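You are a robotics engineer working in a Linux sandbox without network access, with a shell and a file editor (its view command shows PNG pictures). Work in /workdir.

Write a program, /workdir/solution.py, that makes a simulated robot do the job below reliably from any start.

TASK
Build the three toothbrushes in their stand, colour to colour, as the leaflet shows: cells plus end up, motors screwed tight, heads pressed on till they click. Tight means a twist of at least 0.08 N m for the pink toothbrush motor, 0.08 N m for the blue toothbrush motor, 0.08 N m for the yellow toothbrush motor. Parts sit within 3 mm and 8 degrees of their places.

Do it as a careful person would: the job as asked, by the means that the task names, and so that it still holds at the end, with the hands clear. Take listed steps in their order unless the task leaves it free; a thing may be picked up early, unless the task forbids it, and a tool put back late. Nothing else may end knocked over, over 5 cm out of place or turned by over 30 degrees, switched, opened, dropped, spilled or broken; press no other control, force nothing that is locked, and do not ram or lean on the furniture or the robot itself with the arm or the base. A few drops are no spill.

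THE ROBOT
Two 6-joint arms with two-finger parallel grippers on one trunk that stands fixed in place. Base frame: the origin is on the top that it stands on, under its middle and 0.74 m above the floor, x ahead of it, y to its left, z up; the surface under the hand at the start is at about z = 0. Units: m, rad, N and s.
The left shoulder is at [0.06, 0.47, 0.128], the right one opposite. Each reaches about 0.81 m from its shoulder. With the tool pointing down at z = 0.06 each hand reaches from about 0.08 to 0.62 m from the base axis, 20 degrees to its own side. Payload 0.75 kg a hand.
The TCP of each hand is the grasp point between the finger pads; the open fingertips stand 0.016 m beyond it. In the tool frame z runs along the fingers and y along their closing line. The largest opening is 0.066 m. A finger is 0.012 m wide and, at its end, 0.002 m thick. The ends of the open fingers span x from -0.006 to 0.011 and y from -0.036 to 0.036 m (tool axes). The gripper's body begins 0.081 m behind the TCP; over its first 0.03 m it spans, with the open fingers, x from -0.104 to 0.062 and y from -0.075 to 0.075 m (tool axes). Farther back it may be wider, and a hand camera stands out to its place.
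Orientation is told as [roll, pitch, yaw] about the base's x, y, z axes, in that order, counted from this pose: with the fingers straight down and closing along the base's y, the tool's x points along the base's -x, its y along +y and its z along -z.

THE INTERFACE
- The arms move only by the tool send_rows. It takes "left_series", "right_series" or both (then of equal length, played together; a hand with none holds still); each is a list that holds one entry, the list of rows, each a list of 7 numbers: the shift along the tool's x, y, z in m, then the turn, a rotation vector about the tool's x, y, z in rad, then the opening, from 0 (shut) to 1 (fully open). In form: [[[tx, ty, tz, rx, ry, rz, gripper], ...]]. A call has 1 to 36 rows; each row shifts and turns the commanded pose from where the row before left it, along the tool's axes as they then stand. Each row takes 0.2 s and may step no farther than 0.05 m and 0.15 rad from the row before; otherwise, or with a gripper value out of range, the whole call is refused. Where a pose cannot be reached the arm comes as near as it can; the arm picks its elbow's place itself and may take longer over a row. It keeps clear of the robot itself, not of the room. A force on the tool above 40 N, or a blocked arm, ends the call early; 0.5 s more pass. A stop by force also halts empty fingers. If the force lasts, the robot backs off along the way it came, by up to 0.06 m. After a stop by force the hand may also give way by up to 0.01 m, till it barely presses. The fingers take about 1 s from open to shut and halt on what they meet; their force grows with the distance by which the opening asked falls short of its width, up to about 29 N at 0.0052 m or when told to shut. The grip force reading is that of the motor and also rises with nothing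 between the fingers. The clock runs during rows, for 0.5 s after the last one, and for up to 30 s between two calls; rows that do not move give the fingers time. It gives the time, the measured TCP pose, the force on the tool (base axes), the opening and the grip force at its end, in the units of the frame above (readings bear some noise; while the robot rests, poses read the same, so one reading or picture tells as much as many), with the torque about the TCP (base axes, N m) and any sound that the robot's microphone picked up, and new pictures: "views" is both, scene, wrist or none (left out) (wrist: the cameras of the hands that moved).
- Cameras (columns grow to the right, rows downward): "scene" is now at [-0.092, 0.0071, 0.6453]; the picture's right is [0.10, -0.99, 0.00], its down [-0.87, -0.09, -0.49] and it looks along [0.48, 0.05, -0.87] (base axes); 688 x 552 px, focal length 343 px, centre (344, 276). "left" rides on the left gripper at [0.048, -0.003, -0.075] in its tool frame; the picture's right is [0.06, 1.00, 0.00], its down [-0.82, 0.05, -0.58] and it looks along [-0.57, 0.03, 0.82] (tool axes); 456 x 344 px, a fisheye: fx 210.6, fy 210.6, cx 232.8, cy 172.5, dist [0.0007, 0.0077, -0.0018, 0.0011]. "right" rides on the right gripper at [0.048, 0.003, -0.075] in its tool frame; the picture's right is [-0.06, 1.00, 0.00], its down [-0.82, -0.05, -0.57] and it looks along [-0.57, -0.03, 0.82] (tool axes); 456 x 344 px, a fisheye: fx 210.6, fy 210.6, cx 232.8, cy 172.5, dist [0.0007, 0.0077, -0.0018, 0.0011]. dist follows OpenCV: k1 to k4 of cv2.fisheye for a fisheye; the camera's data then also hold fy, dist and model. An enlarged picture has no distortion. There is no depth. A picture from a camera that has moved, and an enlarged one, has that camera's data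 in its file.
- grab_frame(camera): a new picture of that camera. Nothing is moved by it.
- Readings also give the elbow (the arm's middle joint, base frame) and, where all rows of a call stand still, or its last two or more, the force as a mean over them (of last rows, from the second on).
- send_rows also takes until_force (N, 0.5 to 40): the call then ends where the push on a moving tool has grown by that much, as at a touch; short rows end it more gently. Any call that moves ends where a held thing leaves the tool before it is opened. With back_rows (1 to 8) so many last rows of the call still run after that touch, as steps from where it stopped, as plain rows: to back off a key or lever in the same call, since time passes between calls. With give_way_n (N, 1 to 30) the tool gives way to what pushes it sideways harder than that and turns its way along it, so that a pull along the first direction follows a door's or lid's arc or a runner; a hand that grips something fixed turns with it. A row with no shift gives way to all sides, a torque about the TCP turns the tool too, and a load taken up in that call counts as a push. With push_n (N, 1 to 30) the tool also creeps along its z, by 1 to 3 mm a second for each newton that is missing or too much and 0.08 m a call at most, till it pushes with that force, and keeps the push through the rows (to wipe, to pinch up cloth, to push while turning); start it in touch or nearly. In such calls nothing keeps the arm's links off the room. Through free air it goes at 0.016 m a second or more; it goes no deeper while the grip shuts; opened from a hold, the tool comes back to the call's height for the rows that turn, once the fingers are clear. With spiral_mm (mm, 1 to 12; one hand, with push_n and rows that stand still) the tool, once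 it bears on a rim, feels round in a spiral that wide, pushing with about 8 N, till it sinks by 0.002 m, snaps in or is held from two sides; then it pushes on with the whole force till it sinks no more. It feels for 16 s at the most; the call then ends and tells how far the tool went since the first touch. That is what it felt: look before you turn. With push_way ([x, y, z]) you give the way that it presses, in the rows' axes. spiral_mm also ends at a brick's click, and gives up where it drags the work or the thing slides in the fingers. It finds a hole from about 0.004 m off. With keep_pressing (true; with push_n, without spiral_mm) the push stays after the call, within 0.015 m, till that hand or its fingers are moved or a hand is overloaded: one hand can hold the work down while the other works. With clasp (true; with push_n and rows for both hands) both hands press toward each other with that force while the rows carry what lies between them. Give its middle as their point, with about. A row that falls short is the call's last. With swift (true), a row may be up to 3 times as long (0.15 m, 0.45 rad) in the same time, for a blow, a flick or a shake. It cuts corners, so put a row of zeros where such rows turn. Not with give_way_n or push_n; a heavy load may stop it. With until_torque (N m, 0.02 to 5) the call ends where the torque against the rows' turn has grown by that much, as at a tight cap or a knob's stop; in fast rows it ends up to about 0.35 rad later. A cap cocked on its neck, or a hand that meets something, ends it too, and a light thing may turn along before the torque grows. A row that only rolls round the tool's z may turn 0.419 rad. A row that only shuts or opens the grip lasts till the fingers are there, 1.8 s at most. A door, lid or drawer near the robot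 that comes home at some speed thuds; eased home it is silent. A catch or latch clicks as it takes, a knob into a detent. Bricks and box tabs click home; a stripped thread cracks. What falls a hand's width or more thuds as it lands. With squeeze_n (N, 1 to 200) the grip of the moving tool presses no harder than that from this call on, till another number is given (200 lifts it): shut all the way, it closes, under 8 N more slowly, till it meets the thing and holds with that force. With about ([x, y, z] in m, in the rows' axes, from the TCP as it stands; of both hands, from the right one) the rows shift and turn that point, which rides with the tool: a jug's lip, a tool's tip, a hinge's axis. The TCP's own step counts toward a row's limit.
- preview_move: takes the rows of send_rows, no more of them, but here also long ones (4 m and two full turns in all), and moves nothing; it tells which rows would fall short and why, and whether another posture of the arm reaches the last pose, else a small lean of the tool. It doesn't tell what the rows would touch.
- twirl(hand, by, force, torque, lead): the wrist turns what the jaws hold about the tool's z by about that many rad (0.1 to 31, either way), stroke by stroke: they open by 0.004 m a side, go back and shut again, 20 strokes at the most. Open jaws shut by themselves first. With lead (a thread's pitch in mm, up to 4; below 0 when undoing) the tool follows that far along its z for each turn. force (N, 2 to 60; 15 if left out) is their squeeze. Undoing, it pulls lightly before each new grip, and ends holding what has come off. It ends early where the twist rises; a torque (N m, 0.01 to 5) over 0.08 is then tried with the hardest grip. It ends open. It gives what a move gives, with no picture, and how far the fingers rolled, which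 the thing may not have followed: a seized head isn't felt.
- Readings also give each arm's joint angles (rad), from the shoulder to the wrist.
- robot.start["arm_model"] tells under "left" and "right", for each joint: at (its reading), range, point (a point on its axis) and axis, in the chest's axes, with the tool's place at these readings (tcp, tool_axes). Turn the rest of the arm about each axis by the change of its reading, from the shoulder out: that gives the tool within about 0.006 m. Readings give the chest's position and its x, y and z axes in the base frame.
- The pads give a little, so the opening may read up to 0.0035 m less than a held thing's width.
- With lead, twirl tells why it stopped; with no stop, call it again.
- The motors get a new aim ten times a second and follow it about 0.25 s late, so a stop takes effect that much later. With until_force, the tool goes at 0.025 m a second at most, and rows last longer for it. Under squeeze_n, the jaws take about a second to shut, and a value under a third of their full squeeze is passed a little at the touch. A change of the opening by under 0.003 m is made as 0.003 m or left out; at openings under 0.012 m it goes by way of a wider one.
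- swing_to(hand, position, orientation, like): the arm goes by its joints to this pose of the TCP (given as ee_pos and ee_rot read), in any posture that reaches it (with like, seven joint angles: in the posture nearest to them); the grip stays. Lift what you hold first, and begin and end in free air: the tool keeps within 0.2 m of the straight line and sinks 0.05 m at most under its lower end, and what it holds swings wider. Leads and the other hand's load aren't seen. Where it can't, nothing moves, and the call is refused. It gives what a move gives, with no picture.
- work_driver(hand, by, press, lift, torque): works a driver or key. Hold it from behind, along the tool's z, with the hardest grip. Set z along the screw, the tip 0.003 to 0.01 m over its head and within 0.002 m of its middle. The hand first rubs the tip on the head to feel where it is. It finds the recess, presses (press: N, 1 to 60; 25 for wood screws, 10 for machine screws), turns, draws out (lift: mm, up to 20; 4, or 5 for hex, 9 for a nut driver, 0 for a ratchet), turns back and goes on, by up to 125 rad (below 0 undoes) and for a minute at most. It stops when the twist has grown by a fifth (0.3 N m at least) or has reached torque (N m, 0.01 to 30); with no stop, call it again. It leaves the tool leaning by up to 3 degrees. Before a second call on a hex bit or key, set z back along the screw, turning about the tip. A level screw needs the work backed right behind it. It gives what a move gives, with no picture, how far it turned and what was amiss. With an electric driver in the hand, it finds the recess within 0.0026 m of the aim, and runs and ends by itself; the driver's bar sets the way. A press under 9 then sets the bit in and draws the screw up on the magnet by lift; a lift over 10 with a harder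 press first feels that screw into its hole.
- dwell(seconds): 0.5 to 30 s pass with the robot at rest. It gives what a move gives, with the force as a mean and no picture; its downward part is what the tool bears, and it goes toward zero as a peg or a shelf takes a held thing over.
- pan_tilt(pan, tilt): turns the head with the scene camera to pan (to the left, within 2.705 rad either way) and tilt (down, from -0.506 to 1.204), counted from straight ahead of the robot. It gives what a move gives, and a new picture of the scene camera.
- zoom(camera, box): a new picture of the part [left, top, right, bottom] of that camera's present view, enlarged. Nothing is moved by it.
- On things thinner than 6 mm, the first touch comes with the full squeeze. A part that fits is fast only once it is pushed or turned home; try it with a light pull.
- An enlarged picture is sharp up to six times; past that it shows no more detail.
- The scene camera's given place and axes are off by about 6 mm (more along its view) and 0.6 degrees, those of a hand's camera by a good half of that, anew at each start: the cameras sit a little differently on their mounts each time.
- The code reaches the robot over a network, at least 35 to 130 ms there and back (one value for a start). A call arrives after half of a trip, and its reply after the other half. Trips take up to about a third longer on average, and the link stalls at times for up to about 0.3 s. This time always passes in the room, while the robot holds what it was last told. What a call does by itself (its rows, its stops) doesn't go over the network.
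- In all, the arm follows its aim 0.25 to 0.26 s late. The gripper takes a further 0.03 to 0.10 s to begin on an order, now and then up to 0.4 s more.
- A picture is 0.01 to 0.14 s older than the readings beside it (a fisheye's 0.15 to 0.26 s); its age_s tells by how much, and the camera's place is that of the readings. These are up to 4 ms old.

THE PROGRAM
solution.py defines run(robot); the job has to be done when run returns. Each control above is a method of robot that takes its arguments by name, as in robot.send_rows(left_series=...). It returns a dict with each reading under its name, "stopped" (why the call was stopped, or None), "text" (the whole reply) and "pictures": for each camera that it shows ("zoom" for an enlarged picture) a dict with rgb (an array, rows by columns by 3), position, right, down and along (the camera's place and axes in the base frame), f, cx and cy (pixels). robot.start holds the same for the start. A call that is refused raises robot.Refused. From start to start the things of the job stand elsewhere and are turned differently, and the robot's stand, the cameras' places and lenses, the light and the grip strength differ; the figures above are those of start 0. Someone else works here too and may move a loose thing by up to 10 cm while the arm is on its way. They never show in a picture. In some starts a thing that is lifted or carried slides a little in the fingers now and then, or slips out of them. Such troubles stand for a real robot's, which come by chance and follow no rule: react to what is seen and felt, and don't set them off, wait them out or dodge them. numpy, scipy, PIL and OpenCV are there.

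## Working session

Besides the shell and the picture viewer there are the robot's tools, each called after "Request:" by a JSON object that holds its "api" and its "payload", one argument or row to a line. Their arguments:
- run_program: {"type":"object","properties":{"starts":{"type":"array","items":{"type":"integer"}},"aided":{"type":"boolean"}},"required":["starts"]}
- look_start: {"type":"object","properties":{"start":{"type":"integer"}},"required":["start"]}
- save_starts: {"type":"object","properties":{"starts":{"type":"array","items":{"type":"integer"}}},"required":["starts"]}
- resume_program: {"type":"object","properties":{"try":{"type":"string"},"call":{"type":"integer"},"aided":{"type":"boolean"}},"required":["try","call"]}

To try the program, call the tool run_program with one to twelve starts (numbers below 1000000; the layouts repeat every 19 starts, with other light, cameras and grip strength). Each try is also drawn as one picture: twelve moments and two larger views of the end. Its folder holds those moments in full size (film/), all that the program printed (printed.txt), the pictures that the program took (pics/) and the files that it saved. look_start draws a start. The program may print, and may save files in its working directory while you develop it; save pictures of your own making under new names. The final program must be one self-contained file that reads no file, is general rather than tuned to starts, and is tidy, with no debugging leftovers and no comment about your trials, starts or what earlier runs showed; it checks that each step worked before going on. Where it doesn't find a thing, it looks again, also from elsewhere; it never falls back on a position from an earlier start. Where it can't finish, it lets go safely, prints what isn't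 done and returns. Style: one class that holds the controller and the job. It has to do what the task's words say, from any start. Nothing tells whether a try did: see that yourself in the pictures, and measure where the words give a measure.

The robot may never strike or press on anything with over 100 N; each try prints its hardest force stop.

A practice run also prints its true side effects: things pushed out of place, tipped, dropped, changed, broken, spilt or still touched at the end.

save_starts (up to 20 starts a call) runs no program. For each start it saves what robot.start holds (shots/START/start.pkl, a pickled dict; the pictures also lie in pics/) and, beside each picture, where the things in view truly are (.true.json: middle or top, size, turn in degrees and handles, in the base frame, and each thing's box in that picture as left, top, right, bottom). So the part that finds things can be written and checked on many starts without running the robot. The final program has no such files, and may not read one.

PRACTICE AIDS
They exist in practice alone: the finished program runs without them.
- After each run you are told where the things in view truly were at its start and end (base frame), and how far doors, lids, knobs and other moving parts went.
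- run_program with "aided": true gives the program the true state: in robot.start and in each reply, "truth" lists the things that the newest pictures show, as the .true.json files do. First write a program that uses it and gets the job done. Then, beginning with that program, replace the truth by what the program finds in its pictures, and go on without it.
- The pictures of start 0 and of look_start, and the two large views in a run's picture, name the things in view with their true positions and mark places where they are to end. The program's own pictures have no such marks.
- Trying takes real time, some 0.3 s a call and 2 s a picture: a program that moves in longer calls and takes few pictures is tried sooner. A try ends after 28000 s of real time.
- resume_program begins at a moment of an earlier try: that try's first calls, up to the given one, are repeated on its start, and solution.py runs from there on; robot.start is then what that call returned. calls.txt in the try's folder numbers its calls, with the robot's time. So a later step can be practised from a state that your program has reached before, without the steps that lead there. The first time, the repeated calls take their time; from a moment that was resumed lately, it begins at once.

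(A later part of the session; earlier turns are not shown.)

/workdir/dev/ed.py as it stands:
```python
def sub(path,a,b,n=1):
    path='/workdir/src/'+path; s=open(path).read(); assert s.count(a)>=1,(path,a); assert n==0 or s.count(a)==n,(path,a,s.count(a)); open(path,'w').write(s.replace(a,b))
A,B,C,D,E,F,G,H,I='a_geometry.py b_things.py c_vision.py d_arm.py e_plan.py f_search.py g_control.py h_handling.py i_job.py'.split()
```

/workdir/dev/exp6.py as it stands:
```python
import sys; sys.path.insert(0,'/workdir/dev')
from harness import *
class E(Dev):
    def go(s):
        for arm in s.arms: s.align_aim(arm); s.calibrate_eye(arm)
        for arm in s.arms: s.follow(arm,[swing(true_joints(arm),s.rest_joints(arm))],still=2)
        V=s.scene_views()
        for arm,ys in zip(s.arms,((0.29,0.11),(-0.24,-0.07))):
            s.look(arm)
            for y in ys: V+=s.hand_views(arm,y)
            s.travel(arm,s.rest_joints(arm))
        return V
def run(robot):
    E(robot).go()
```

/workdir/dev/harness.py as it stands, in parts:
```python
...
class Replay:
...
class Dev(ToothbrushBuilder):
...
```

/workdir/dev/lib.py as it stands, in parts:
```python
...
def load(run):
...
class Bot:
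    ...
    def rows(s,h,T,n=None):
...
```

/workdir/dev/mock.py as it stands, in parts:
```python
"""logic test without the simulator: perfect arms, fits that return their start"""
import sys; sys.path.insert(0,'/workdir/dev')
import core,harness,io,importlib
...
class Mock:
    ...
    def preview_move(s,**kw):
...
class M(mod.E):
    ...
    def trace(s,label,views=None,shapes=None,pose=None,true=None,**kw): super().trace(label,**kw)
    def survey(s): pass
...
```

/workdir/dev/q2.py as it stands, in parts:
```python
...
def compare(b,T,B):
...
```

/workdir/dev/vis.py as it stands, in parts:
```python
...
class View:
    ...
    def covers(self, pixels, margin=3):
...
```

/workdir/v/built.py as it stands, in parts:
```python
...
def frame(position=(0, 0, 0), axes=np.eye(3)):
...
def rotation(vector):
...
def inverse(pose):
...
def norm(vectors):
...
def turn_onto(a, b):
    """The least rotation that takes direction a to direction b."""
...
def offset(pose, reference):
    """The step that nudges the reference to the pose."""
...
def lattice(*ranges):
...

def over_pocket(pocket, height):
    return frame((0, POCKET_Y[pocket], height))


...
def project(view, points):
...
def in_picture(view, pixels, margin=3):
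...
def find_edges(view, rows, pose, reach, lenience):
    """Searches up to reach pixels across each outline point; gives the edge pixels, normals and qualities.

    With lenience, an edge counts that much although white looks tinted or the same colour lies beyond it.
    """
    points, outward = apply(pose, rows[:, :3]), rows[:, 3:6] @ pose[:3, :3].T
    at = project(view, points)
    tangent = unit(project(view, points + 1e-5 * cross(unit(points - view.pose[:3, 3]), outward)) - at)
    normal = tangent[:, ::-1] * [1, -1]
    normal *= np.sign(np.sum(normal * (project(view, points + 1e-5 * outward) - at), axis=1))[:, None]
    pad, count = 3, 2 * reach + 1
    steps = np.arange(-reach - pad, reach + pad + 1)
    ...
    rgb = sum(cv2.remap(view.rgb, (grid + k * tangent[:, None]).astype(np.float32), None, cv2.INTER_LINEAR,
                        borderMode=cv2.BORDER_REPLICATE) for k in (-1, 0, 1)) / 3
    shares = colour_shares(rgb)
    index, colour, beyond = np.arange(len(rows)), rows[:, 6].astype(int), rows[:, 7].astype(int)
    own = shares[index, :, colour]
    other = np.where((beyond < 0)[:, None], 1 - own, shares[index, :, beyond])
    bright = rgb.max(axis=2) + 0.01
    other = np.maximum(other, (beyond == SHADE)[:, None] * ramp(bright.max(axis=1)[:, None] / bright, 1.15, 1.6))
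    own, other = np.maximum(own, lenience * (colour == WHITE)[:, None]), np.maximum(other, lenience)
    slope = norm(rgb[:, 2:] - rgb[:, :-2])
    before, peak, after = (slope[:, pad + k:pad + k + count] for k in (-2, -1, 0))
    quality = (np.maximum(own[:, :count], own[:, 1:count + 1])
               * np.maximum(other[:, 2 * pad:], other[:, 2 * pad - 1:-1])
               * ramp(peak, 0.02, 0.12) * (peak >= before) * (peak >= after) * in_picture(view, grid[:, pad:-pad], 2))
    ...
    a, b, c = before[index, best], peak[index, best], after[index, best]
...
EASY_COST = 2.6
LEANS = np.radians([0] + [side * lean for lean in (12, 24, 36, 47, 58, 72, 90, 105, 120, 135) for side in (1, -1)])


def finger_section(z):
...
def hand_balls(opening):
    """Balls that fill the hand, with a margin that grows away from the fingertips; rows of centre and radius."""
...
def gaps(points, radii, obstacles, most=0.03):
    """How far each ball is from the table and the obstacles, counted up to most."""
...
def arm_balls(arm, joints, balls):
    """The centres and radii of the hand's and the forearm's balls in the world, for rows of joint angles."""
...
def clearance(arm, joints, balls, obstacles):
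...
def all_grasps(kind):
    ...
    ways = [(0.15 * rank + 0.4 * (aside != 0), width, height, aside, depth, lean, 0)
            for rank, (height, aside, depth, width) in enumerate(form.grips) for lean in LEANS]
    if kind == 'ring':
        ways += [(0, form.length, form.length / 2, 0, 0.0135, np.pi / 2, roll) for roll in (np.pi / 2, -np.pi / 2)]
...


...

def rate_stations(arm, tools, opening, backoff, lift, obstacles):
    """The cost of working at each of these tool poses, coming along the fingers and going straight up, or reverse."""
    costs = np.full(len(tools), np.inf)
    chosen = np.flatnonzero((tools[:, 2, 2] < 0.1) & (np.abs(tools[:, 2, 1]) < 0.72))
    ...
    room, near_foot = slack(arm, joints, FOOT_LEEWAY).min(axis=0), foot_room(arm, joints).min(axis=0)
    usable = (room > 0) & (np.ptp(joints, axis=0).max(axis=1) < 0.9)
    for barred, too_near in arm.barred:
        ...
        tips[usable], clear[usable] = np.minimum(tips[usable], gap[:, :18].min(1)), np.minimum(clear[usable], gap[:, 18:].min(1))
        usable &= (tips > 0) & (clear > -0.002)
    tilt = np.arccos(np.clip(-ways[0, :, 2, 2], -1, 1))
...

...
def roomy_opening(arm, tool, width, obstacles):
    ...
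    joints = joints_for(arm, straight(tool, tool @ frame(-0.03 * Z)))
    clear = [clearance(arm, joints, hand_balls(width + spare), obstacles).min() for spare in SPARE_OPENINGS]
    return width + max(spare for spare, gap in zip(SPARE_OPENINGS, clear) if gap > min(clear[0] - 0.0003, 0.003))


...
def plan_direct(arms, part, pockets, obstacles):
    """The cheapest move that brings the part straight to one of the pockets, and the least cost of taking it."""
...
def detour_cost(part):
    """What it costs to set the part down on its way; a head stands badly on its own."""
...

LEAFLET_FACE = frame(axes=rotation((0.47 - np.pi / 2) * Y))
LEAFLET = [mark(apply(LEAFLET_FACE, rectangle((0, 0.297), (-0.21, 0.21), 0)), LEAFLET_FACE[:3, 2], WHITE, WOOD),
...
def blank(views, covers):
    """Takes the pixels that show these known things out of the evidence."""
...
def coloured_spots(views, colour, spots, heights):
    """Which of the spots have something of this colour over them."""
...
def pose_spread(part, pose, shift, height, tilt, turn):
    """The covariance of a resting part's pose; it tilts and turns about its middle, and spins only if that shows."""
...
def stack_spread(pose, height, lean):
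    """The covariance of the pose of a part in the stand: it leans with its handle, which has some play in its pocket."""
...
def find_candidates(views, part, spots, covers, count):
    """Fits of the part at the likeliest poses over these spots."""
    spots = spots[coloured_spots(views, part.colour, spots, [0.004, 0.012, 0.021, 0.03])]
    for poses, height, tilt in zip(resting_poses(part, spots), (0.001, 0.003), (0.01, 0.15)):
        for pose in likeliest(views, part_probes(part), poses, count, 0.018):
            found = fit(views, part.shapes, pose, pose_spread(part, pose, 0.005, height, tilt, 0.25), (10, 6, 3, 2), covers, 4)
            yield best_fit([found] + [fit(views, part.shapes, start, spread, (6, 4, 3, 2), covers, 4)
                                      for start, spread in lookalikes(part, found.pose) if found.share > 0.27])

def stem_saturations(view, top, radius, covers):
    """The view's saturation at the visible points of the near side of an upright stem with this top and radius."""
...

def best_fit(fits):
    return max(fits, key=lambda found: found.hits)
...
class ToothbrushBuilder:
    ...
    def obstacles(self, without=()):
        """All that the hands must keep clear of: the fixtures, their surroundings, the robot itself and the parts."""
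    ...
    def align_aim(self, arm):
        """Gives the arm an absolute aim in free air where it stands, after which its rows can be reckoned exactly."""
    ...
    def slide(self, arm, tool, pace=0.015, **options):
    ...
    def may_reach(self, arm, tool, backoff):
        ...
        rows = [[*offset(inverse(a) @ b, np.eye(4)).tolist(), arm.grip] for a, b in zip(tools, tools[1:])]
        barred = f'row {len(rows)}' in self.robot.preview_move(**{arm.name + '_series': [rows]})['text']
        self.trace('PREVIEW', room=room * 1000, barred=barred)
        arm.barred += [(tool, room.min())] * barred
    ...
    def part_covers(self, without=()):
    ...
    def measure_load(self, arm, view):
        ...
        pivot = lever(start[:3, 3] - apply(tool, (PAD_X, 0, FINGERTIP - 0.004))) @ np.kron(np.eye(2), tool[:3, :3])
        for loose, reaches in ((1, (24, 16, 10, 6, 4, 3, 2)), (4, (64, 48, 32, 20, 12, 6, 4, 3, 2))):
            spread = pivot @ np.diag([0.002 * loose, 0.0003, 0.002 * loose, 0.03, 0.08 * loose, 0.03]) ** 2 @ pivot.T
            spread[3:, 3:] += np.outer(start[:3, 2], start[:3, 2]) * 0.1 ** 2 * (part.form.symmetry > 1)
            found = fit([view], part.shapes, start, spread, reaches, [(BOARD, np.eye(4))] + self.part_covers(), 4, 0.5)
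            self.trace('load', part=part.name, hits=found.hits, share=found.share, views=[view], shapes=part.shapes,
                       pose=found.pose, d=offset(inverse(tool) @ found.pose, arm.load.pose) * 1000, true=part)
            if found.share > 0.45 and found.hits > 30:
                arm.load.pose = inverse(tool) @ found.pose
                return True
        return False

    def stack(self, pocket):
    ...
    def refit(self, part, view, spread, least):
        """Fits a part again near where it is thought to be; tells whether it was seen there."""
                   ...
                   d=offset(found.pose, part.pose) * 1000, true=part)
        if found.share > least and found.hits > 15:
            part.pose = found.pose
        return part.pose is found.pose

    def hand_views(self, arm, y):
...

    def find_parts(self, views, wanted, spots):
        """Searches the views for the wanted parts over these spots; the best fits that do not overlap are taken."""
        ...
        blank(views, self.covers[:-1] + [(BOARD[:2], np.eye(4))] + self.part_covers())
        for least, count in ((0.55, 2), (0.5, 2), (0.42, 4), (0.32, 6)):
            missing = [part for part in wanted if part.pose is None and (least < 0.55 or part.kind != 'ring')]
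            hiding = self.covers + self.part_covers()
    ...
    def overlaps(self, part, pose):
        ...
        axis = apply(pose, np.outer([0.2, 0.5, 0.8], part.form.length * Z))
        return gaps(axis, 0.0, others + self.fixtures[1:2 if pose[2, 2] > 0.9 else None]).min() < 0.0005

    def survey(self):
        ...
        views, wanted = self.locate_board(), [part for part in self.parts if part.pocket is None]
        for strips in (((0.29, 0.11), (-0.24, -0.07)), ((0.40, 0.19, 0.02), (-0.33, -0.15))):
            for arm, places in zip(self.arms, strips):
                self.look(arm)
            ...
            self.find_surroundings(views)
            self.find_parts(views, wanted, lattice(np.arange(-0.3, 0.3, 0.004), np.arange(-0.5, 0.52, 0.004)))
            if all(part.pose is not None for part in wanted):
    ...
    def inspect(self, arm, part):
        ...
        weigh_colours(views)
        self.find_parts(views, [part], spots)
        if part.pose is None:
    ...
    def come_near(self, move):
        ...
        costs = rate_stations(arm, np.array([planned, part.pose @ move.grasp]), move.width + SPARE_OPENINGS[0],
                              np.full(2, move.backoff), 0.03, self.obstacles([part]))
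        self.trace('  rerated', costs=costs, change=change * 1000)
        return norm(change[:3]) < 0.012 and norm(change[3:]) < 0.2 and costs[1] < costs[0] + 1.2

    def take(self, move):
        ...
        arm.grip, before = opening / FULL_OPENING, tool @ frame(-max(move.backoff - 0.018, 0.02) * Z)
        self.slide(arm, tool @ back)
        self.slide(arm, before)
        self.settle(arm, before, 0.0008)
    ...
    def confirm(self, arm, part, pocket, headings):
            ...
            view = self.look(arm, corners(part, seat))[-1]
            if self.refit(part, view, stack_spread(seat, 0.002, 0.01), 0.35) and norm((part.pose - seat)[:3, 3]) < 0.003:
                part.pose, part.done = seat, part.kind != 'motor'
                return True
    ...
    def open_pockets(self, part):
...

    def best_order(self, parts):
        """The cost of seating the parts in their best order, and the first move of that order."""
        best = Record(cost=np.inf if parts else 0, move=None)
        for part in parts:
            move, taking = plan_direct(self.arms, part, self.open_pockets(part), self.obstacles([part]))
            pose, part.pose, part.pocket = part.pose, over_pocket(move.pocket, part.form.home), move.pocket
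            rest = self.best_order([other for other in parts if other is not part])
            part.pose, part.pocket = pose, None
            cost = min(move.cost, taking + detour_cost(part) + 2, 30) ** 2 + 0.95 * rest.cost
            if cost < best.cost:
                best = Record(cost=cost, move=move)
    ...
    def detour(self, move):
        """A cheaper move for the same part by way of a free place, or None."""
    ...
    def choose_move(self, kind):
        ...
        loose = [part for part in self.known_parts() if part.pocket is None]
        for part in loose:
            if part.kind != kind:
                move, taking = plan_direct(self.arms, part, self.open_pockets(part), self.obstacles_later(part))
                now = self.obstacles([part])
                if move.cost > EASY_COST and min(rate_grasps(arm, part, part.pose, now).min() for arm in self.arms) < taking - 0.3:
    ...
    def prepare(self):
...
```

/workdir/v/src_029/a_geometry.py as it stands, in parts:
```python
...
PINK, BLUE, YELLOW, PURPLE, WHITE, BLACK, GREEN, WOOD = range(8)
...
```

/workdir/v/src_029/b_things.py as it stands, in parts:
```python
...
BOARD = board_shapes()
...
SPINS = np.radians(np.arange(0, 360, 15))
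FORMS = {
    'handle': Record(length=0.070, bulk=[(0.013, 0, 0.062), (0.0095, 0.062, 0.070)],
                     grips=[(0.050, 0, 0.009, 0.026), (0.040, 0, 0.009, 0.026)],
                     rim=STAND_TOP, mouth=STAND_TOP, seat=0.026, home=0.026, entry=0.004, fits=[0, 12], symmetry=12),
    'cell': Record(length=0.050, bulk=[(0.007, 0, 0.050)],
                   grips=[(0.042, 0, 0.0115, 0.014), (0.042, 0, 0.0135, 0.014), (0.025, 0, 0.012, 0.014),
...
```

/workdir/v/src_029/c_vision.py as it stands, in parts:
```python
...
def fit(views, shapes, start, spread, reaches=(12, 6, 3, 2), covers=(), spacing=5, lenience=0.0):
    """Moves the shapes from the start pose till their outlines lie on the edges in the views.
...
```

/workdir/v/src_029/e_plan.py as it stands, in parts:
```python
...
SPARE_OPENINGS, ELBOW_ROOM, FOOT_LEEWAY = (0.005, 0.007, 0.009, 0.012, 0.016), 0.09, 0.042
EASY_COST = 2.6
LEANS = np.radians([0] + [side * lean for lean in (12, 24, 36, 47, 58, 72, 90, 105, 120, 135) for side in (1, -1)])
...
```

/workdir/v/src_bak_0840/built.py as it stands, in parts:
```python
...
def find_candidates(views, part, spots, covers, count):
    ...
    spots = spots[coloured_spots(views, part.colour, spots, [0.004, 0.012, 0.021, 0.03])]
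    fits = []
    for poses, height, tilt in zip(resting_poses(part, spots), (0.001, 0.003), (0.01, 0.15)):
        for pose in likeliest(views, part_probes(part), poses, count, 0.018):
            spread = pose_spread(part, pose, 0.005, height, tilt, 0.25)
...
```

```bash
cd /workdir/dev; cat > /tmp/e1.py <<'E'
import sys; sys.path.insert(0,'/workdir/dev')
from ed import *
# 1 lenience
sub(C,"With lenience, an edge counts that much although white looks tinted or the same colour lies beyond it.","With lenience, an edge counts that much although white or a glossy cell is tinted, or the same colour lies beyond.")
sub(C,"lenience * (colour == WHITE)[:, None])","lenience * np.isin(colour, (WHITE, PURPLE))[:, None])")
# 2 candidates
sub(F,"""    spots = spots[coloured_spots(views, part.colour, spots, [0.004, 0.012, 0.021, 0.03])]
""","""    spots = spots[coloured_spots(views, part.colour, spots, [0.004, 0.012, 0.021, 0.03])]
    fit_part = partial(fit, views, part.shapes, covers=covers, spacing=4, lenience=0.3 * (part.kind == 'cell'))
""")
sub(F,"""            found = fit(views, part.shapes, pose, pose_spread(part, pose, 0.005, height, tilt, 0.25), (10, 6, 3, 2), covers, 4)
            yield best_fit([found] + [fit(views, part.shapes, start, spread, (6, 4, 3, 2), covers, 4)
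""","""            found = fit_part(pose, pose_spread(part, pose, 0.005, height, tilt, 0.25), (10, 6, 3, 2))
            yield best_fit([found] + [fit_part(start, spread, (6, 4, 3, 2))
""")
# 3 rounds
sub(F,"""LEAFLET_FACE = frame""","""# Each round of a search asks less: the least share of a fit, the number of fits and the weight of contrary evidence.
SEARCH_ROUNDS = ((0.55, 2, 1), (0.5, 2, 1), (0.42, 4, 0.3), (0.34, 6, 0.1))
LEAFLET_FACE = frame""")
sub(G,"def find_parts(self, views, wanted, spots):","def find_parts(self, views, wanted, spots, rounds):")
sub(G,"""        for least, count in ((0.55, 2), (0.5, 2), (0.42, 4), (0.32, 6)):
""","""        for least, count, contrary in rounds:
            for view in views:
                view.evidence = np.maximum(view.evidence, -contrary)
""")
sub(G,"""        for strips in (((0.29, 0.11), (-0.24, -0.07)), ((0.40, 0.19, 0.02), (-0.33, -0.15))):
""","""        spots = lattice(np.arange(-0.3, 0.3, 0.004), np.arange(-0.5, 0.52, 0.004))
        for strips, rounds in ((((0.29, 0.11), (-0.24, -0.07)), 3), (((0.40, 0.19, 0.02), (-0.33, -0.15)), 4)):
""")
sub(G,"self.find_parts(views, wanted, lattice(np.arange(-0.3, 0.3, 0.004), np.arange(-0.5, 0.52, 0.004)))","self.find_parts(views, wanted, spots, SEARCH_ROUNDS[:rounds])")
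sub(H,"self.find_parts(views, [part], spots)","self.find_parts(views, [part], spots, SEARCH_ROUNDS[:3])")
# 4 confirm
sub(F,"""def best_fit(fits):""","""def shows_inside(view, pocket):
    \"\"\"Whether the handle's coloured inside is seen where a cell would show its grey top.\"\"\"
    seen = stem_saturations(view, over_pocket(pocket, 0.109)[:3, 3], 0.003, [])
    return 2 * np.sum(seen > 0.7) > len(seen)


def best_fit(fits):""")
sub(H,"""            if self.refit(part, view, stack_spread(seat, 0.002, 0.01), 0.35) and norm((part.pose - seat)[:3, 3]) < 0.003:
""","""            if part.kind == 'cell' and shows_inside(view, pocket):
                break
            if self.refit(part, view, stack_spread(seat, 0.002, 0.01), 0.35) and norm((part.pose - seat)[:3, 3]) < 0.003:
""")
# 5 readings
sub(B,"""def over_pocket(""","""def equal_poses(part):
    \"\"\"Poses that tell the same as the part's own: a round part spun between the SPINS and a ring turned over.\"\"\"
    flips = [np.eye(4), frame(part.form.length * Z, rotation(np.pi * X))][:1 + (part.kind == 'ring')]
    spins = SPINS[1] / 3 * np.array([0, 1, -1] if part.form.symmetry == 1 else [0])
    return [part.pose @ flip @ frame(axes=rotation(spin * Z)) for flip in flips for spin in spins]


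def ring_pose(pose, like):
    \"\"\"The pose of a ring, turned over and spun to be as near as can be to the one that it is to be like.\"\"\"
    middle, axis = frame(FORMS['ring'].length / 2 * Z), pose[:3, 2] * (1 if pose[:3, 2] @ like[:3, 2] > 0 else -1)
    return frame((pose @ middle)[:3, 3], turn_onto(like[:3, 2], axis) @ like[:3, :3]) @ inverse(middle)


def over_pocket(""")
sub(G,"""        if found.share > least and found.hits > 15:
            part.pose = found.pose
        return part.pose is found.pose
""","""        seen = found.share > least and found.hits > 15
        if seen:
            part.pose = ring_pose(found.pose, part.pose) if part.kind == 'ring' else found.pose
        return seen
""")
sub(G,"""                    part.pose = found.pose
                    taken""","""                    part.pose = ring_pose(found.pose, np.eye(4)) if part.kind == 'ring' else found.pose
                    taken""")
sub(I,"""    def best_order(self, parts):
        \"\"\"The cost of seating the parts in their best order, and the first move of that order.\"\"\"
        best = Record(cost=np.inf if parts else 0, move=None)
        for part in parts:
            move, taking = plan_direct(self.arms, part, self.open_pockets(part), self.obstacles([part]))
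""","""    def direct_move(self, part):
        \"\"\"The cheapest move that seats the part now, and what seating it costs with or without a detour.\"\"\"
        move, taking = plan_direct(self.arms, part, self.open_pockets(part), self.obstacles([part]))
        return move, min(move.cost, taking + detour_cost(part) + 2, 30)

    def widen_choice(self, part):
        \"\"\"Describes an awkward part by that of its equal poses which offers the best grasp.\"\"\"
        poses, costs = equal_poses(part), []
        for part.pose in poses:
            costs.append(self.direct_move(part)[1])
            if costs[0] < EASY_COST:
                break
        part.pose = poses[np.argmin(costs)]

    def best_order(self, parts):
        \"\"\"The cost of seating the parts in their best order, and the first move of that order.\"\"\"
        best = Record(cost=np.inf if parts else 0, move=None)
        for part in parts:
            move, cost = self.direct_move(part)
""")
sub(I,"""            cost = min(move.cost, taking + detour_cost(part) + 2, 30) ** 2 + 0.95 * rest.cost
""","""            cost = cost ** 2 + 0.95 * rest.cost
""")
sub(I,"""        for part in loose:
            if part.kind != kind:
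""","""        for part in loose:
            self.widen_choice(part)
            if part.kind != kind:
""")
# 6 leans
sub(E,"""LEANS = np.radians([0] + [side * lean for lean in (12, 24, 36, 47, 58, 72, 90, 105, 120, 135) for side in (1, -1)])
""","""LEANS = np.radians([0] + [side * lean for lean in (12, 24, 36, 47, 58, 72, 90, 105, 120, 135) for side in (1, -1)])
RING_LEANS = np.radians(np.arange(-96, 97, 6))
""")
sub(E,"""            for rank, (height, aside, depth, width) in enumerate(form.grips) for lean in LEANS]""","""            for rank, (height, aside, depth, width) in enumerate(form.grips)
            for lean in (RING_LEANS if kind == 'ring' else LEANS)]""")
# 7 hysteresis
sub(E,"""def rate_stations(arm, tools, opening, backoff, lift, obstacles):
    \"\"\"The cost of working at each of these tool poses, coming along the fingers and going straight up, or reverse.\"\"\"
""","""def rate_stations(arm, tools, opening, backoff, lift, obstacles, grace=0.0):
    \"\"\"The cost of working at each of these tool poses, coming along the fingers and going straight up, or reverse.

    A pose is still usable where the margins round the hand are short by the grace.
    \"\"\"
""")
sub(E,"usable = (room > 0) & (np.ptp","usable = (room > -20 * grace) & (np.ptp")
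sub(E,"usable &= (tips > 0) & (clear > -0.002)","usable &= (tips > -grace) & (clear > -0.002 - 2 * grace)")
sub(H,"np.full(2, move.backoff), 0.03, self.obstacles([part]))","np.full(2, move.backoff), 0.03, self.obstacles([part]), 0.0006)")
sub(H,"costs[1] < costs[0] + 1.2","costs[1] < costs[0] + 1.5")
# 8 opening
sub(E,"""    clear = [clearance(arm, joints, hand_balls(width + spare), obstacles).min() for spare in SPARE_OPENINGS]
    return width + max(spare for spare, gap in zip(SPARE_OPENINGS, clear) if gap > min(clear[0] - 0.0003, 0.003))
""","""    clear = [gaps(*arm_balls(arm, joints, hand_balls(width + spare)), obstacles).min(axis=0) for spare in SPARE_OPENINGS]
    return width + max(spare for spare, gap in zip(SPARE_OPENINGS, clear) if np.all(gap > np.minimum(clear[0] - 0.0003, 0.003)))
""")
# 9 preview
sub(G,"""        barred = f'row {len(rows)}' in self.robot.preview_move(**{arm.name + '_series': [rows]})['text']
""","""        short = self.robot.preview_move(**{arm.name + '_series': [rows]}).get(arm.name + ' hand would fall short', '')
        barred = str(len(rows)) in short.split('(')[0]
""")
# 10
sub(H,"""            self.slide(arm, tool @ back)
            self.align_aim(arm)""","""            self.slide(arm, tool @ back, trim=False)
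            self.align_aim(arm)""")
# 11
sub(G,"""        for loose, reaches in ((1, (24, 16, 10, 6, 4, 3, 2)), (4, (64, 48, 32, 20, 12, 6, 4, 3, 2))):
""","""        fits = []
        for loose, reaches in ((1, (24, 16, 10, 6, 4, 3, 2)), (4, (64, 48, 32, 20, 12, 6, 4, 3, 2))):
""")
sub(G,"""            found = fit([view], part.shapes, start, spread, reaches, [(BOARD, np.eye(4))] + self.part_covers(), 4, 0.5)
            self.trace('load', part=part.name, hits=found.hits, share=found.share, views=[view], shapes=part.shapes,
                       pose=found.pose, d=offset(inverse(tool) @ found.pose, arm.load.pose) * 1000, true=part)
            if found.share > 0.45 and found.hits > 30:
                arm.load.pose = inverse(tool) @ found.pose
                return True
        return False
""","""            fits.append(fit([view], part.shapes, start, spread, reaches, [(BOARD, np.eye(4))] + self.part_covers(), 4, 0.5))
            if fits[0].share > 0.55:
                break
        found = best_fit(fits)
        self.trace('load', part=part.name, hits=found.hits, share=found.share, views=[view], shapes=part.shapes, pose=found.pose, d=offset(inverse(tool) @ found.pose, arm.load.pose) * 1000, true=part, n=len(fits))
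        seen = found.share > 0.35 and found.hits > 30
        if seen:
            arm.load.pose = inverse(tool) @ found.pose
        return seen
""")
E
python3 /tmp/e1.py; cd /workdir; grep -n "find_parts" dev/*.py | cut -c1-150; cat dev/mock.py | head -120
```

```text
dev/q2.py:30:    b.find_parts(V,b.parts,lattice(np.arange(-0.25,0.26,0.004),np.arange(-0.45,0.5,0.004)))
dev/u4.py:8:    def find_parts(s,views,*a):
dev/u4.py:9:        s.V=views; super().find_parts(views,*a)
"""logic test without the simulator: perfect arms, fits that return their start"""
import sys; sys.path.insert(0,'/workdir/dev')
import core,harness,io,importlib
from harness import *
from q2 import survey_run
class Mock:
    mock=True
    class Refused(Exception): pass
    def __init__(s,k):
        s.R=Replay(survey_run(k)); s.start=s.R.start; s.T={h:tool_reading(s.start,h) for h in('left','right')}; s.op={'left':.066,'right':.066}; s.t=1; s._n=0; s.b=None; s.pics=0; s.tw=0
    def reply(s,**x):
        r=dict(dict(t=s.t,stopped=None,text='',pictures={}),**x); s._n+=1
        for h,T in s.T.items():
            a=[a for a in s.b.arms if a.name==h][0] if s.b else None
            if a:
                q=solve_joints(a,T); T=links(a,q-lead(a,q-lead(a,q))).tool
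                if a.load and a.load.part.kind=='head' and abs(a.load.part.form.home-foot_height(a))<.007 and abs(foot_slopes(a)[0][1])<.07: r['heard']='snap'
            r[h+'_ee_pos']=T[:3,3]; r[h+'_ee_rot']=Rotation.from_matrix(T[:3,:3]@TOOL_DOWN).as_euler('xyz'); r[h+'_opening']=s.op[h]; r[h+'_contact_force']=[0,0,0]; r[h+'_ft_torque']=[0,0,0]
        return r
    def send_rows(s,**kw):
        for h in s.T:
            for row in kw.get(h+'_series',[[]])[0]:
                if norm(np.array(row[:3]))>.05 or norm(np.array(row[3:6]))>.15 or not 0<=row[6]<=1: raise s.Refused(str(row))
                s.T[h]=s.T[h]@frame(row[:3],rotation(row[3:6])); s.op[h]=row[6]*.066 or s.b.mw-.0015; s.t+=.2
        s.t+=.6; return s.reply()
    def swing_to(s,hand,position,orientation): s.T[hand]=frame(position,Rotation.from_euler('xyz',orientation).as_matrix()@TOOL_DOWN); return s.reply()
    def preview_move(s,**kw):
        (k,(rows,)),=kw.items(); h=k.split('_')[0]; T=s.T[h]
        for r in rows: T=T@frame(r[:3],rotation(r[3:6]))
        sh=np.array([0.06,0.47 if h=='left' else -0.47,0.128-0.075])
        g=min(norm(apply(T,p)-sh)-r for p,r in (((0,.039,-.057),.148),((0,-.039,-.057),.148),((-.13,.038,-.134),.093),((-.13,-.038,-.134),.093),((-.005,0,-.117),.173)))
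        return dict(text="row 6 short" if g<0 else 'fine')
    def dwell(s,seconds): return s.reply()
    def twirl(s,**kw): s.t+=50; s.tw+=1; return s.reply(**{'fingers rolled':9,'stopped':None if s.tw%3 else 'the twist'})
    def grab_frame(s,camera): s.pics+=1; return dict(pictures={camera:s.start['pictures'][camera]})
    def zoom(s,camera,box): s.pics+=1; return dict(pictures={'zoom':s.start['pictures'][camera]})
def fakefit(views,shapes,start,spread,*a,**k): return Record(pose=start.copy(),information=np.zeros((6,6)),hits=100,share=.9,expected=110,middle=start[:3,3])
core.fit=fakefit; core.stem_saturations=lambda *a:[]
mod=importlib.import_module(sys.argv[1])
class M(mod.E):
    def take(s,m): s.mw=m.width; return super().take(m)
    def trace(s,label,views=None,shapes=None,pose=None,true=None,**kw): super().trace(label,**kw)
    def survey(s): pass
    def attempt(s,*a):
        ok=super().attempt(*a)
        if not ok: raise SystemError('trouble')
        return ok
def mock(k):
    R=Mock(k); st=pickle.load(open(f'state_{k}.pkl','rb')); b=M(R,open(f'mock_{k}.txt','w')); R.b=b; t0=time.process_time()
    b.surroundings=st['surroundings']; b.covers=st['covers']; b.only=k%3
    for a,o in zip(b.arms,st['arms']): a.base,a.errors,a.spread=o.base,o.errors,o.spread
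    for p,o in zip(b.parts,st['parts']): p.pose=o.pose
    try: b.go()
    except SystemError: pass
    except Exception as e: import traceback; print(traceback.format_exc()[-700:])
    L=open(f'mock_{k}.txt').read().split('\n'); C=[float(l.split('cost=')[1].split()[0]) for l in L if ' MOVE ' in l]
    print(k,f't={R.t:.0f} calls={R._n} pics={R.pics} cpu={time.process_time()-t0:.0f} done={sum(p.done for p in b.parts)} moves={len(C)} worst={np.sort(C)[-4:]}',flush=True)
os.chdir('/workdir/v')
for k in map(int,sys.argv[2:]): mock(k)
```

```bash
cd /workdir; export OMP_NUM_THREADS=1; cat > /tmp/e2.py <<'E'
import sys; sys.path.insert(0,'/workdir/dev')
from ed import *
sub(G,"""                    part.pose = ring_pose(found.pose, np.eye(4)) if part.kind == 'ring' else found.pose
                    taken""","""                    part.pose = found.pose
                    taken""")
sub(G,"if pose[2, 2] > 0.9 else None]","if abs(pose[2, 2]) > 0.9 else None]")
E
python3 /tmp/e2.py; sed -i 's/np.arange(-0.45,0.5,0.004)))/np.arange(-0.45,0.5,0.004)),SEARCH_ROUNDS)/' dev/q2.py; sed -i 's/return dict(text="row 6 short" if g<0 else .fine.)/return {h+" hand would fall short":"row 6 (short)"} if g<0 else {}/; s/core.stem_saturations=lambda \*a:\[\]/core.stem_saturations=lambda *a:np.zeros(0)/' dev/mock.py
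cat > dev/u7.py <<'E'
"""first survey of logged runs with the present code (as far as the log has the pictures)"""
from q2 import *
for run in sys.argv[1:]:
    R=Replay('/workdir/runs/'+run); log=io.StringIO(); b=Dev(R,log); b.prepare(); t0=time.process_time()
    try: b.survey(); end=''
    except EOFError as e: end=f'(needs more views {e})'
    T={}
    for e in R.L.values():
        if e[0]<=R._n:
            for t in e[3].get('truth',[]): T[(t['name'],tuple(np.round(t['centre'],2)))]=t
    T=list(T.values()); hd=[t for t in T if 'pink bristled' in t['name']][0]['centre']; B=frame((hd[0]+0.002,hd[1]+0.191,0))
    cells=[l.split('share=')[1].split()[0] for l in log.getvalue().split('\n') if 'FOUND name=dry' in l]
    print(run,R._n,end,f'{time.process_time()-t0:.0f}s',cells,*compare(b,T,B),flush=True)
E
(python3 dev/u7.py 029_start{24,25,26,27,29,30} > v/o1.txt 2>&1 &  python3 dev/u7.py 029_start{20,23,32,33,35,36} > v/o2.txt 2>&1; wait); cat v/o1.txt v/o2.txt
```

```text
029_start24 58  48s ['0.771', '0.662', '0.763', '0.625'] dry cell:MISSING
029_start25 34  17s ['0.784', '0.754', '0.71']
029_start26 34  15s ['0.864', '0.838', '0.803']
029_start27 35 (needs more views diverged at 35: grab_frame vs dwell) 21s ['0.828', '0.815', '0.745'] yellow motor:MISSING yellow ring:d[164.  44.  10.] tilt-90 spin0 yellow head:MISSING
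029_start29 34  13s ['0.713', '0.731', '0.741'] yellow ring:d[-1.  0.  1.] tilt162 spin0
029_start30 34  15s ['0.745', '0.733', '0.642'] blue motor:d[ 1. -1. -4.] tilt0 spin0
029_start20 34  16s ['0.885', '0.755', '0.755']
029_start23 34  15s ['0.827', '0.726', '0.666']
029_start32 34  16s ['0.787', '0.749', '0.779']
029_start33 34  14s ['0.816', '0.789', '0.789']
029_start35 34  16s ['0.821', '0.815', '0.802']
029_start36 34  16s ['0.738', '0.675', '0.663']
```

```bash
cd /workdir; export OMP_NUM_THREADS=1; (python3 dev/q2.py 0 1 2 3 4 5 6 7 8 9 > v/o1.txt 2>&1 &  python3 dev/q2.py 10 11 12 13 14 15 16 17 18 > v/o2.txt 2>&1; wait); cat v/o1.txt v/o2.txt; for k in $(seq 0 18); do grep FOUND v/q2_$k.txt | awk '{split($7,a,"="); if (a[2]<0.52) printf "%s %s %s; ", $4,$5,a[2]} END{print ""}'; done
```

```text
0 0.5s 13.5s blue handle:d[-4. -3.  3.] tilt-4 spin0 pink motor:d[-3.  2.  1.] tilt1 spin0
1 0.6s 13.1s
2 0.6s 14.3s
3 0.5s 11.6s yellow motor:d[ 1. -1. -2.] tilt0 spin0 blue ring:d[ 1. -1. -0.] tilt6 spin0
4 0.5s 12.5s pink handle:d[ 0. -0. -0.] tilt0 spin50
5 0.4s 14.4s pink motor:d[-0.  1.  3.] tilt1 spin0
6 0.5s 21.7s
7 0.4s 14.4s pink handle:d[-0. -0. -1.] tilt0 spin-50 pink motor:d[-2.  1. -1.] tilt-6 spin0
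8 0.5s 14.3s pink motor:d[ 0.  0. -3.] tilt-2 spin0
9 0.4s 12.8s blue handle:d[-2. -1.  2.] tilt1 spin0
10 0.7s 18.3s
11 0.5s 16.7s blue handle:d[-3. -3.  5.] tilt1 spin0 blue motor:d[-2. -0.  2.] tilt-1 spin0
12 0.5s 14.2s dry cell:d[-1. -1.  2.] tilt2 spin0
13 0.5s 14.5s blue handle:d[-1. -1.  0.] tilt1 spin22
14 0.5s 14.7s blue handle:d[-3. -2.  2.] tilt1 spin0 pink motor:d[-3.  2.  2.] tilt-0 spin0 yellow motor:d[-2.  2.  2.] tilt-0 spin0
15 0.5s 17.5s pink handle:d[ 0. -0.  0.] tilt0 spin72
16 0.5s 14.3s pink motor:d[-4.  2.  1.] tilt-0 spin0
17 0.6s 13.4s blue handle:d[ 0. -1. -0.] tilt1 spin-59
18 0.5s 13.3s






name=pink head 0.5; name=yellow head 0.485; name=blue head 0.475; 



name=blue handle 0.443; 




name=blue handle 0.378; 
name=dry cell 0.401; 
```

```bash
cd /workdir; export OMP_NUM_THREADS=1; grep FOUND runs/029_start27/trace.txt | head -15 | cut -c1-100; cat > dev/u8.py <<'E'
import sys; sys.path.insert(0,'/workdir/dev')
from harness import *
run='/workdir/runs/'+sys.argv[1]
class S(Dev):
    def trace(s,*a,**k): pass
    def find_parts(s,views,*a):
        s.V=views; blank(views, s.covers[:-1] + [(BOARD[:2], np.eye(4))]); raise EOFError
b=S(Replay(run),sys.stdout); b.prepare()
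try: b.survey()
except EOFError as e: pass
col=eval(sys.argv[2]); rows=[]
print(b.gains)
for P in sys.argv[3:]:
  pt=np.array(eval(P))/1000; I=[]
  for v in b.V:
    px=project(v,pt)
    if in_picture(v,px):
        c=lambda im: cv2.resize(cv2.getRectSubPix(np.ascontiguousarray(im),(110,110),tuple(map(float,px))),None,fx=2.4,fy=2.4,interpolation=cv2.INTER_NEAREST)
        e=v.evidence[...,col]; I.append(np.vstack([c(np.clip(v.rgb[...,::-1],0,1)**.8*255),c(np.dstack([e*0,np.clip(e,0,1),np.clip(-e,0,1)])*255)]))
        x,y=px.round().astype(int); print(P,cv2.cvtColor(v.rgb,cv2.COLOR_RGB2HSV)[y,x],e[y,x])
  I=I[:7]; rows.append(np.hstack(I+[I[0]*0]*(7-len(I))))
cv2.imwrite('/workdir/v/a.png',np.vstack(rows))
E
python3 dev/u8.py 029_start24 PURPLE 5,196,30; cp v/a.png v/b.png; python3 dev/u8.py 029_start27 YELLOW 57,-193,30 -107,-237,8; python3 - <<'E'
import cv2,numpy as np
cv2.imwrite('/workdir/v/a.png',np.vstack([cv2.imread('/workdir/v/b.png'),cv2.imread('/workdir/v/a.png')]))
E
```

```text
  27.5 #34 FOUND name=pink handle hits=358 share=0.867 least=0.55
  27.5 #34 FOUND name=yellow handle hits=205 share=0.887 least=0.55
  27.5 #34 FOUND name=pink motor hits=150 share=0.859 least=0.55
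  27.5 #34 FOUND name=pink head hits=272 share=0.667 least=0.55
  27.5 #34 FOUND name=blue handle hits=130 share=0.746 least=0.55
  27.5 #34 FOUND name=blue head hits=153 share=0.618 least=0.55
  27.5 #34 FOUND name=dry cell hits=112 share=0.683 least=0.55
  27.5 #34 FOUND name=dry cell hits=92.4 share=0.651 least=0.55
  27.5 #34 FOUND name=blue motor hits=105 share=0.552 least=0.55
  27.5 #34 FOUND name=dry cell hits=51.2 share=0.648 least=0.55
  27.5 #34 FOUND name=pink ring hits=85.9 share=0.876 least=0.5
  27.5 #34 FOUND name=blue ring hits=73.6 share=0.897 least=0.5
  27.5 #34 FOUND name=yellow ring hits=25.5 share=0.52 least=0.5
  27.5 #34 FOUND name=yellow motor hits=89.8 share=0.412 least=0.32
  27.5 #34 FOUND name=yellow head hits=131 share=0.352 least=0.32
{'scene': array([0.9674, 0.9881, 1.048 ]), 'right': array([0.9495, 0.9981, 1.0582]), 'left': array([0.9615, 0.996 , 1.0461])}
5,196,30 [266.5576   0.9825   0.1941] 1.0
5,196,30 [262.6184   0.9848   0.173 ] 0.9122235
5,196,30 [94.6276  0.2977  0.1723] -0.38510558
5,196,30 [100.4295   0.2117   0.1775] -0.617179
5,196,30 [32.8626  0.318   0.1706] -0.88256496
5,196,30 [36.4152  0.3028  0.1619] -0.77371013
{'scene': array([0.928 , 1.0022, 1.0815]), 'right': array([0.9336, 1.    , 1.0765]), 'left': array([0.9327, 1.0091, 1.0674])}
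57,-193,30 [230.926    0.3051   0.2818] 0.0
57,-193,30 [234.593    0.2967   0.2803] 0.0
57,-193,30 [53.9926  0.9139  0.8642] 1.0
57,-193,30 [54.1854  0.9028  0.9034] 1.0
57,-193,30 [54.5511  0.9576  0.6349] 1.0
-107,-237,8 [51.9078  0.7672  0.6113] 1.0
-107,-237,8 [54.5065  0.8091  0.7139] 1.0[ WARN:0@1.657] global loadsave.cpp:1063 imwrite_ Unsupported depth image for selected encoder is fallbacked to CV_8U.
[ WARN:0@1.746] global loadsave.cpp:1063 imwrite_ Unsupported depth image for selected encoder is fallbacked to CV_8U.
```

View /workdir/v/a.png

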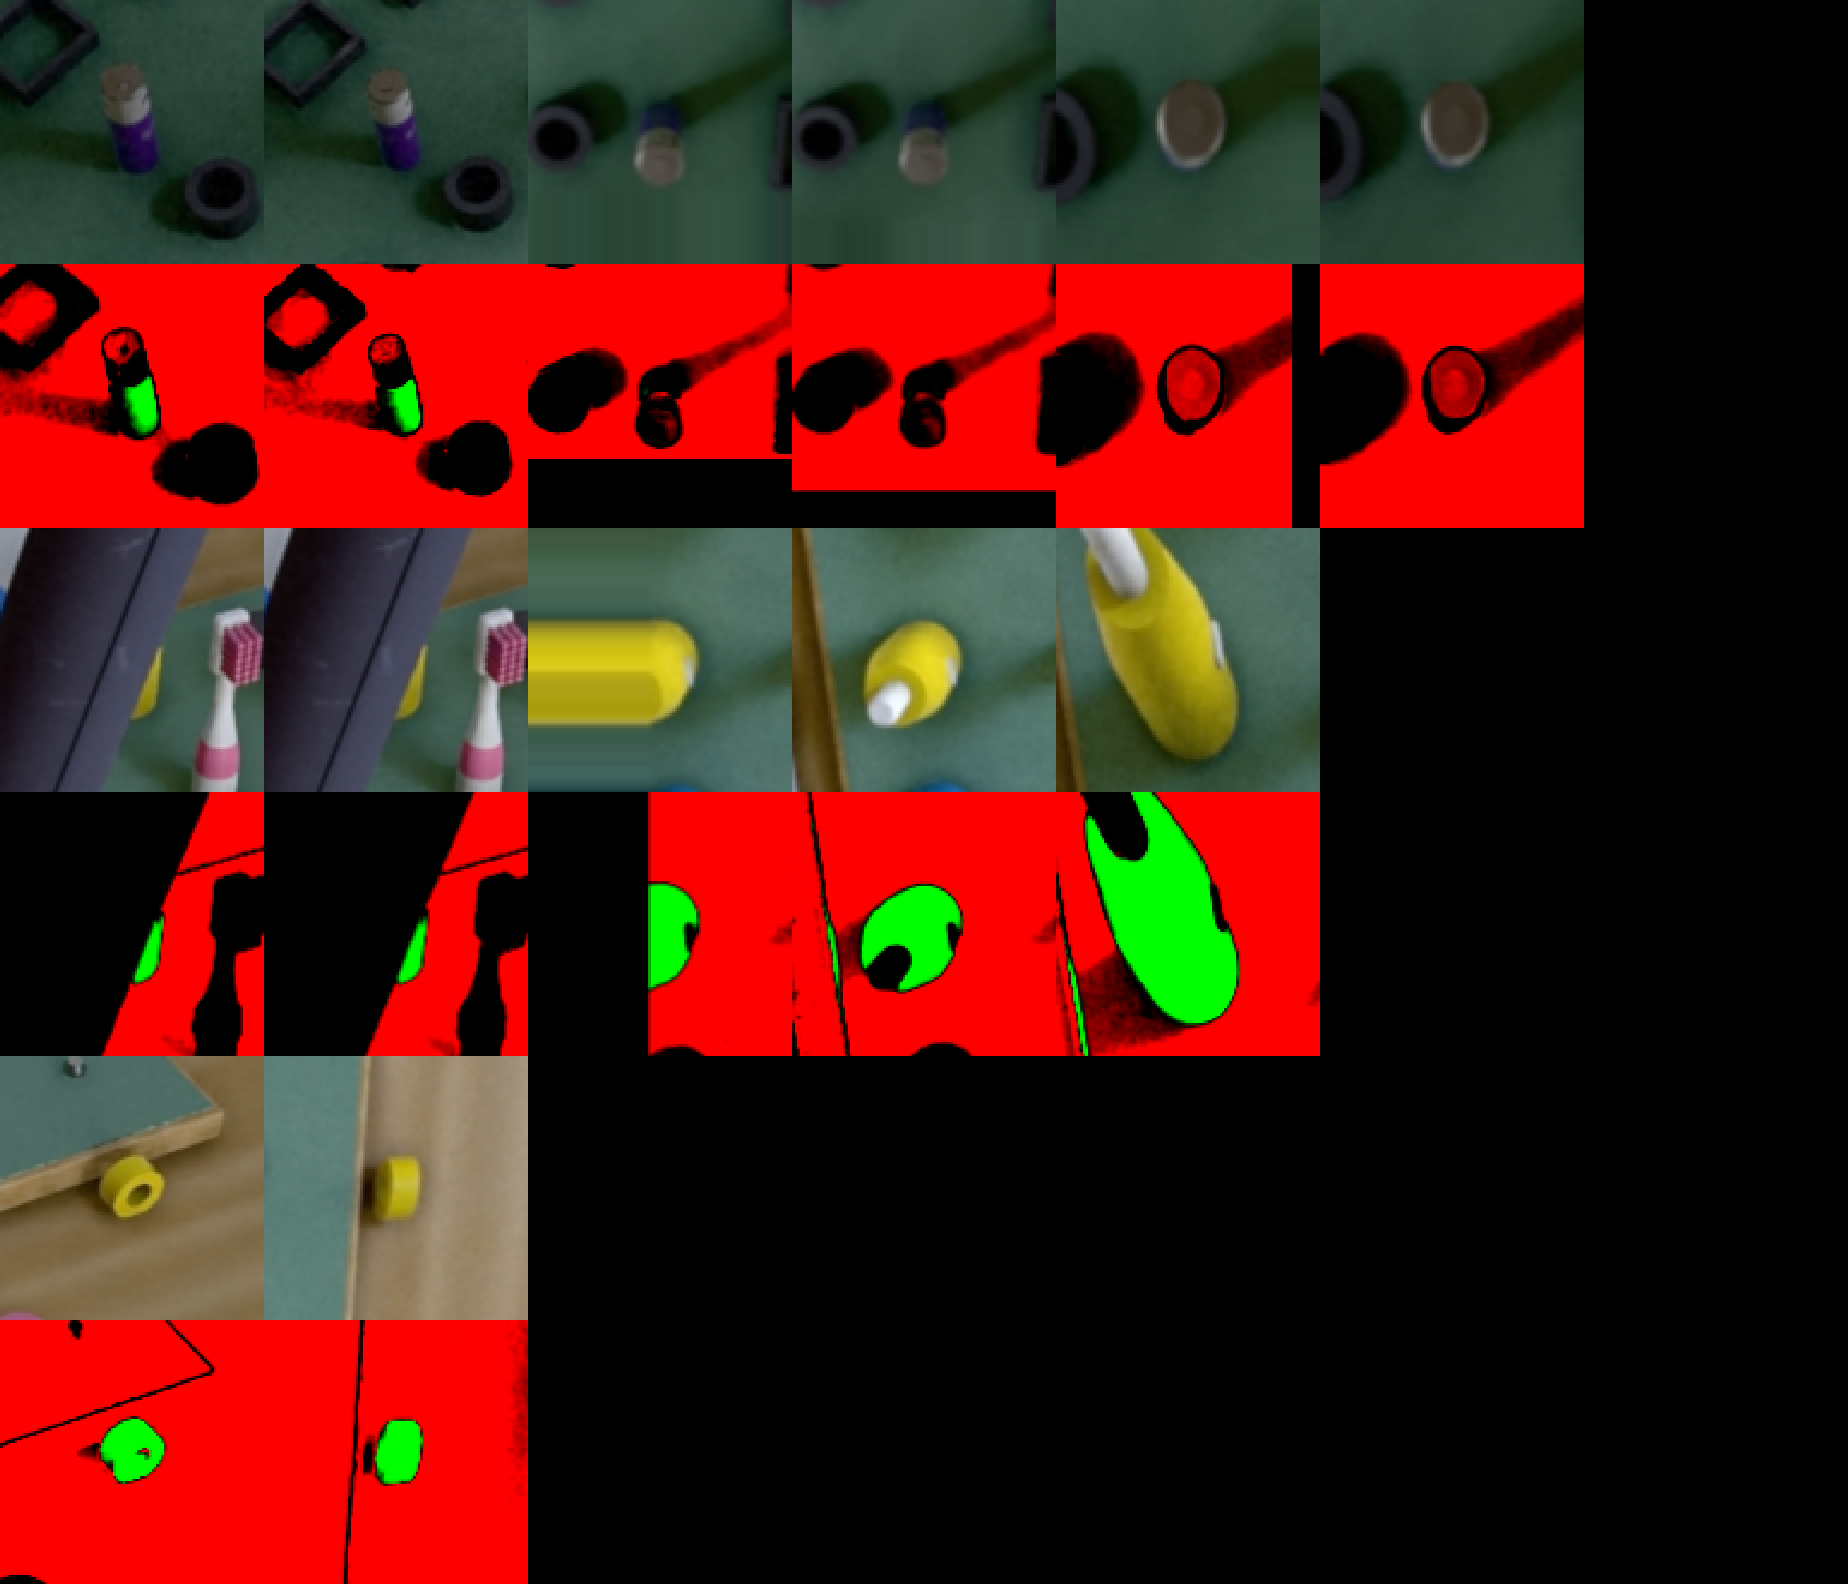

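```bash
cd /workdir; export OMP_NUM_THREADS=1; python3 dev/u4.py 029_start24 "dry cell" 5,196,39 | cut -c1-150 | tail -22; for r in runs/029_*; do python3 -c "
import json,glob,sys
d=json.load(open('$r/pics/000_scene.json')); print('$r',d['position'],d['f'])"; done; ls runs/029_start27/pics | head -20 | tr '\n' ' '; python3 dev/sheet.py v/a.png 2 800 $(ls runs/029_start27/pics/*_scene.png | sed -n 2p) $(ls runs/029_start29/pics/*_scene.png | sed -n 2p)
```

```text
  27.8 #34 clutter at=[ 160. -475.] r=41.999996
  27.8 #34 clutter at=[  70. -365.] r=40.984497
  27.8 #34 clutter at=[ 110. -465.] r=38.9845
  27.8 #34 cand name=dry cell hits=81.7 share=0.771 at=[-91.6 -84.3  14.1] axis=[-0.  0.  1.]
  27.8 #34 FOUND name=dry cell hits=81.7 share=0.771 least=0.55
  27.8 #34 cand name=dry cell hits=68.2 share=0.662 at=[-66.9 260.8  14.4] axis=[-0.  0.  1.]
  27.8 #34 FOUND name=dry cell hits=68.2 share=0.662 least=0.55
  27.8 #34 cand name=dry cell hits=43.4 share=0.353 at=[-101.2  -68.4    5.4] axis=[ 0.5 -0.8  0.3]
  27.8 #34 cand name=dry cell hits=25.5 share=0.144 at=[ -6.6 197.7  13.9] axis=[-0.  0.  1.]
  66.8 #58 clutter at=[ 135. -440.] r=70.9845
  66.8 #58 clutter at=[  80. -395.] r=60.0
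  66.8 #58 cand name=dry cell hits=120 share=0.763 at=[-91.7 -84.2  14.2] axis=[-0. -0.  1.]
  66.8 #58 FOUND name=dry cell hits=120 share=0.763 least=0.55
  66.8 #58 cand name=dry cell hits=98.1 share=0.625 at=[-66.8 260.6  14.1] axis=[-0.  0.  1.]
  66.8 #58 FOUND name=dry cell hits=98.1 share=0.625 least=0.55
  66.8 #58 cand name=dry cell hits=35 share=0.156 at=[ -6.9 196.3  13.7] axis=[-0.  0.  1.]
  66.8 #58 cand name=dry cell hits=32.6 share=0.127 at=[ 13.7 197.1  19. ] axis=[-1. -0.  0.]
  66.8 #58 cand name=dry cell hits=31.7 share=0.0937 at=[-21.5 204.6  18.9] axis=[ 0.9 -0.4 -0. ]
[-92. -84.  39.]y-177.0t0 21
runs/029_start20 [-0.0968, 0.0094, 0.6413] 339.4
runs/029_start23 [-0.0968, 0.0008, 0.6407] 290.7
runs/029_start24 [-0.3364, 0.5061, 1.077] 758.3
runs/029_start25 [-0.1022, -0.0053, 0.6367] 357.5
runs/029_start26 [-0.094, -0.0007, 0.643] 322.5
runs/029_start27 [-0.5929, 0.318, 0.8046] 758.3
runs/029_start29 [-0.1004, -0.0063, 0.6381] 300.6
runs/029_start30 [-0.1017, 0.0009, 0.6369] 293.6
runs/029_start32 [-0.4881, 0.3832, 0.9639] 758.3
runs/029_start33 [-0.0858, -0.0036, 0.6514] 354.4
runs/029_start35 [-0.5961, 0.605, 1.4549] 758.3
runs/029_start36 [-0.3874, 0.4344, 1.0504] 758.3
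000_left.json 000_left.png 000_right.json 000_right.png 000_scene.json 000_scene.png 002_left.json 002_left.png 003_zoom.json 003_zoom.png 005_right.json 005_right.png 006_zoom.json 006_zoom.png 012_scene.json 012_scene.png 013_zoom.json 013_zoom.png 014_zoom.json 014_zoom.png 
```

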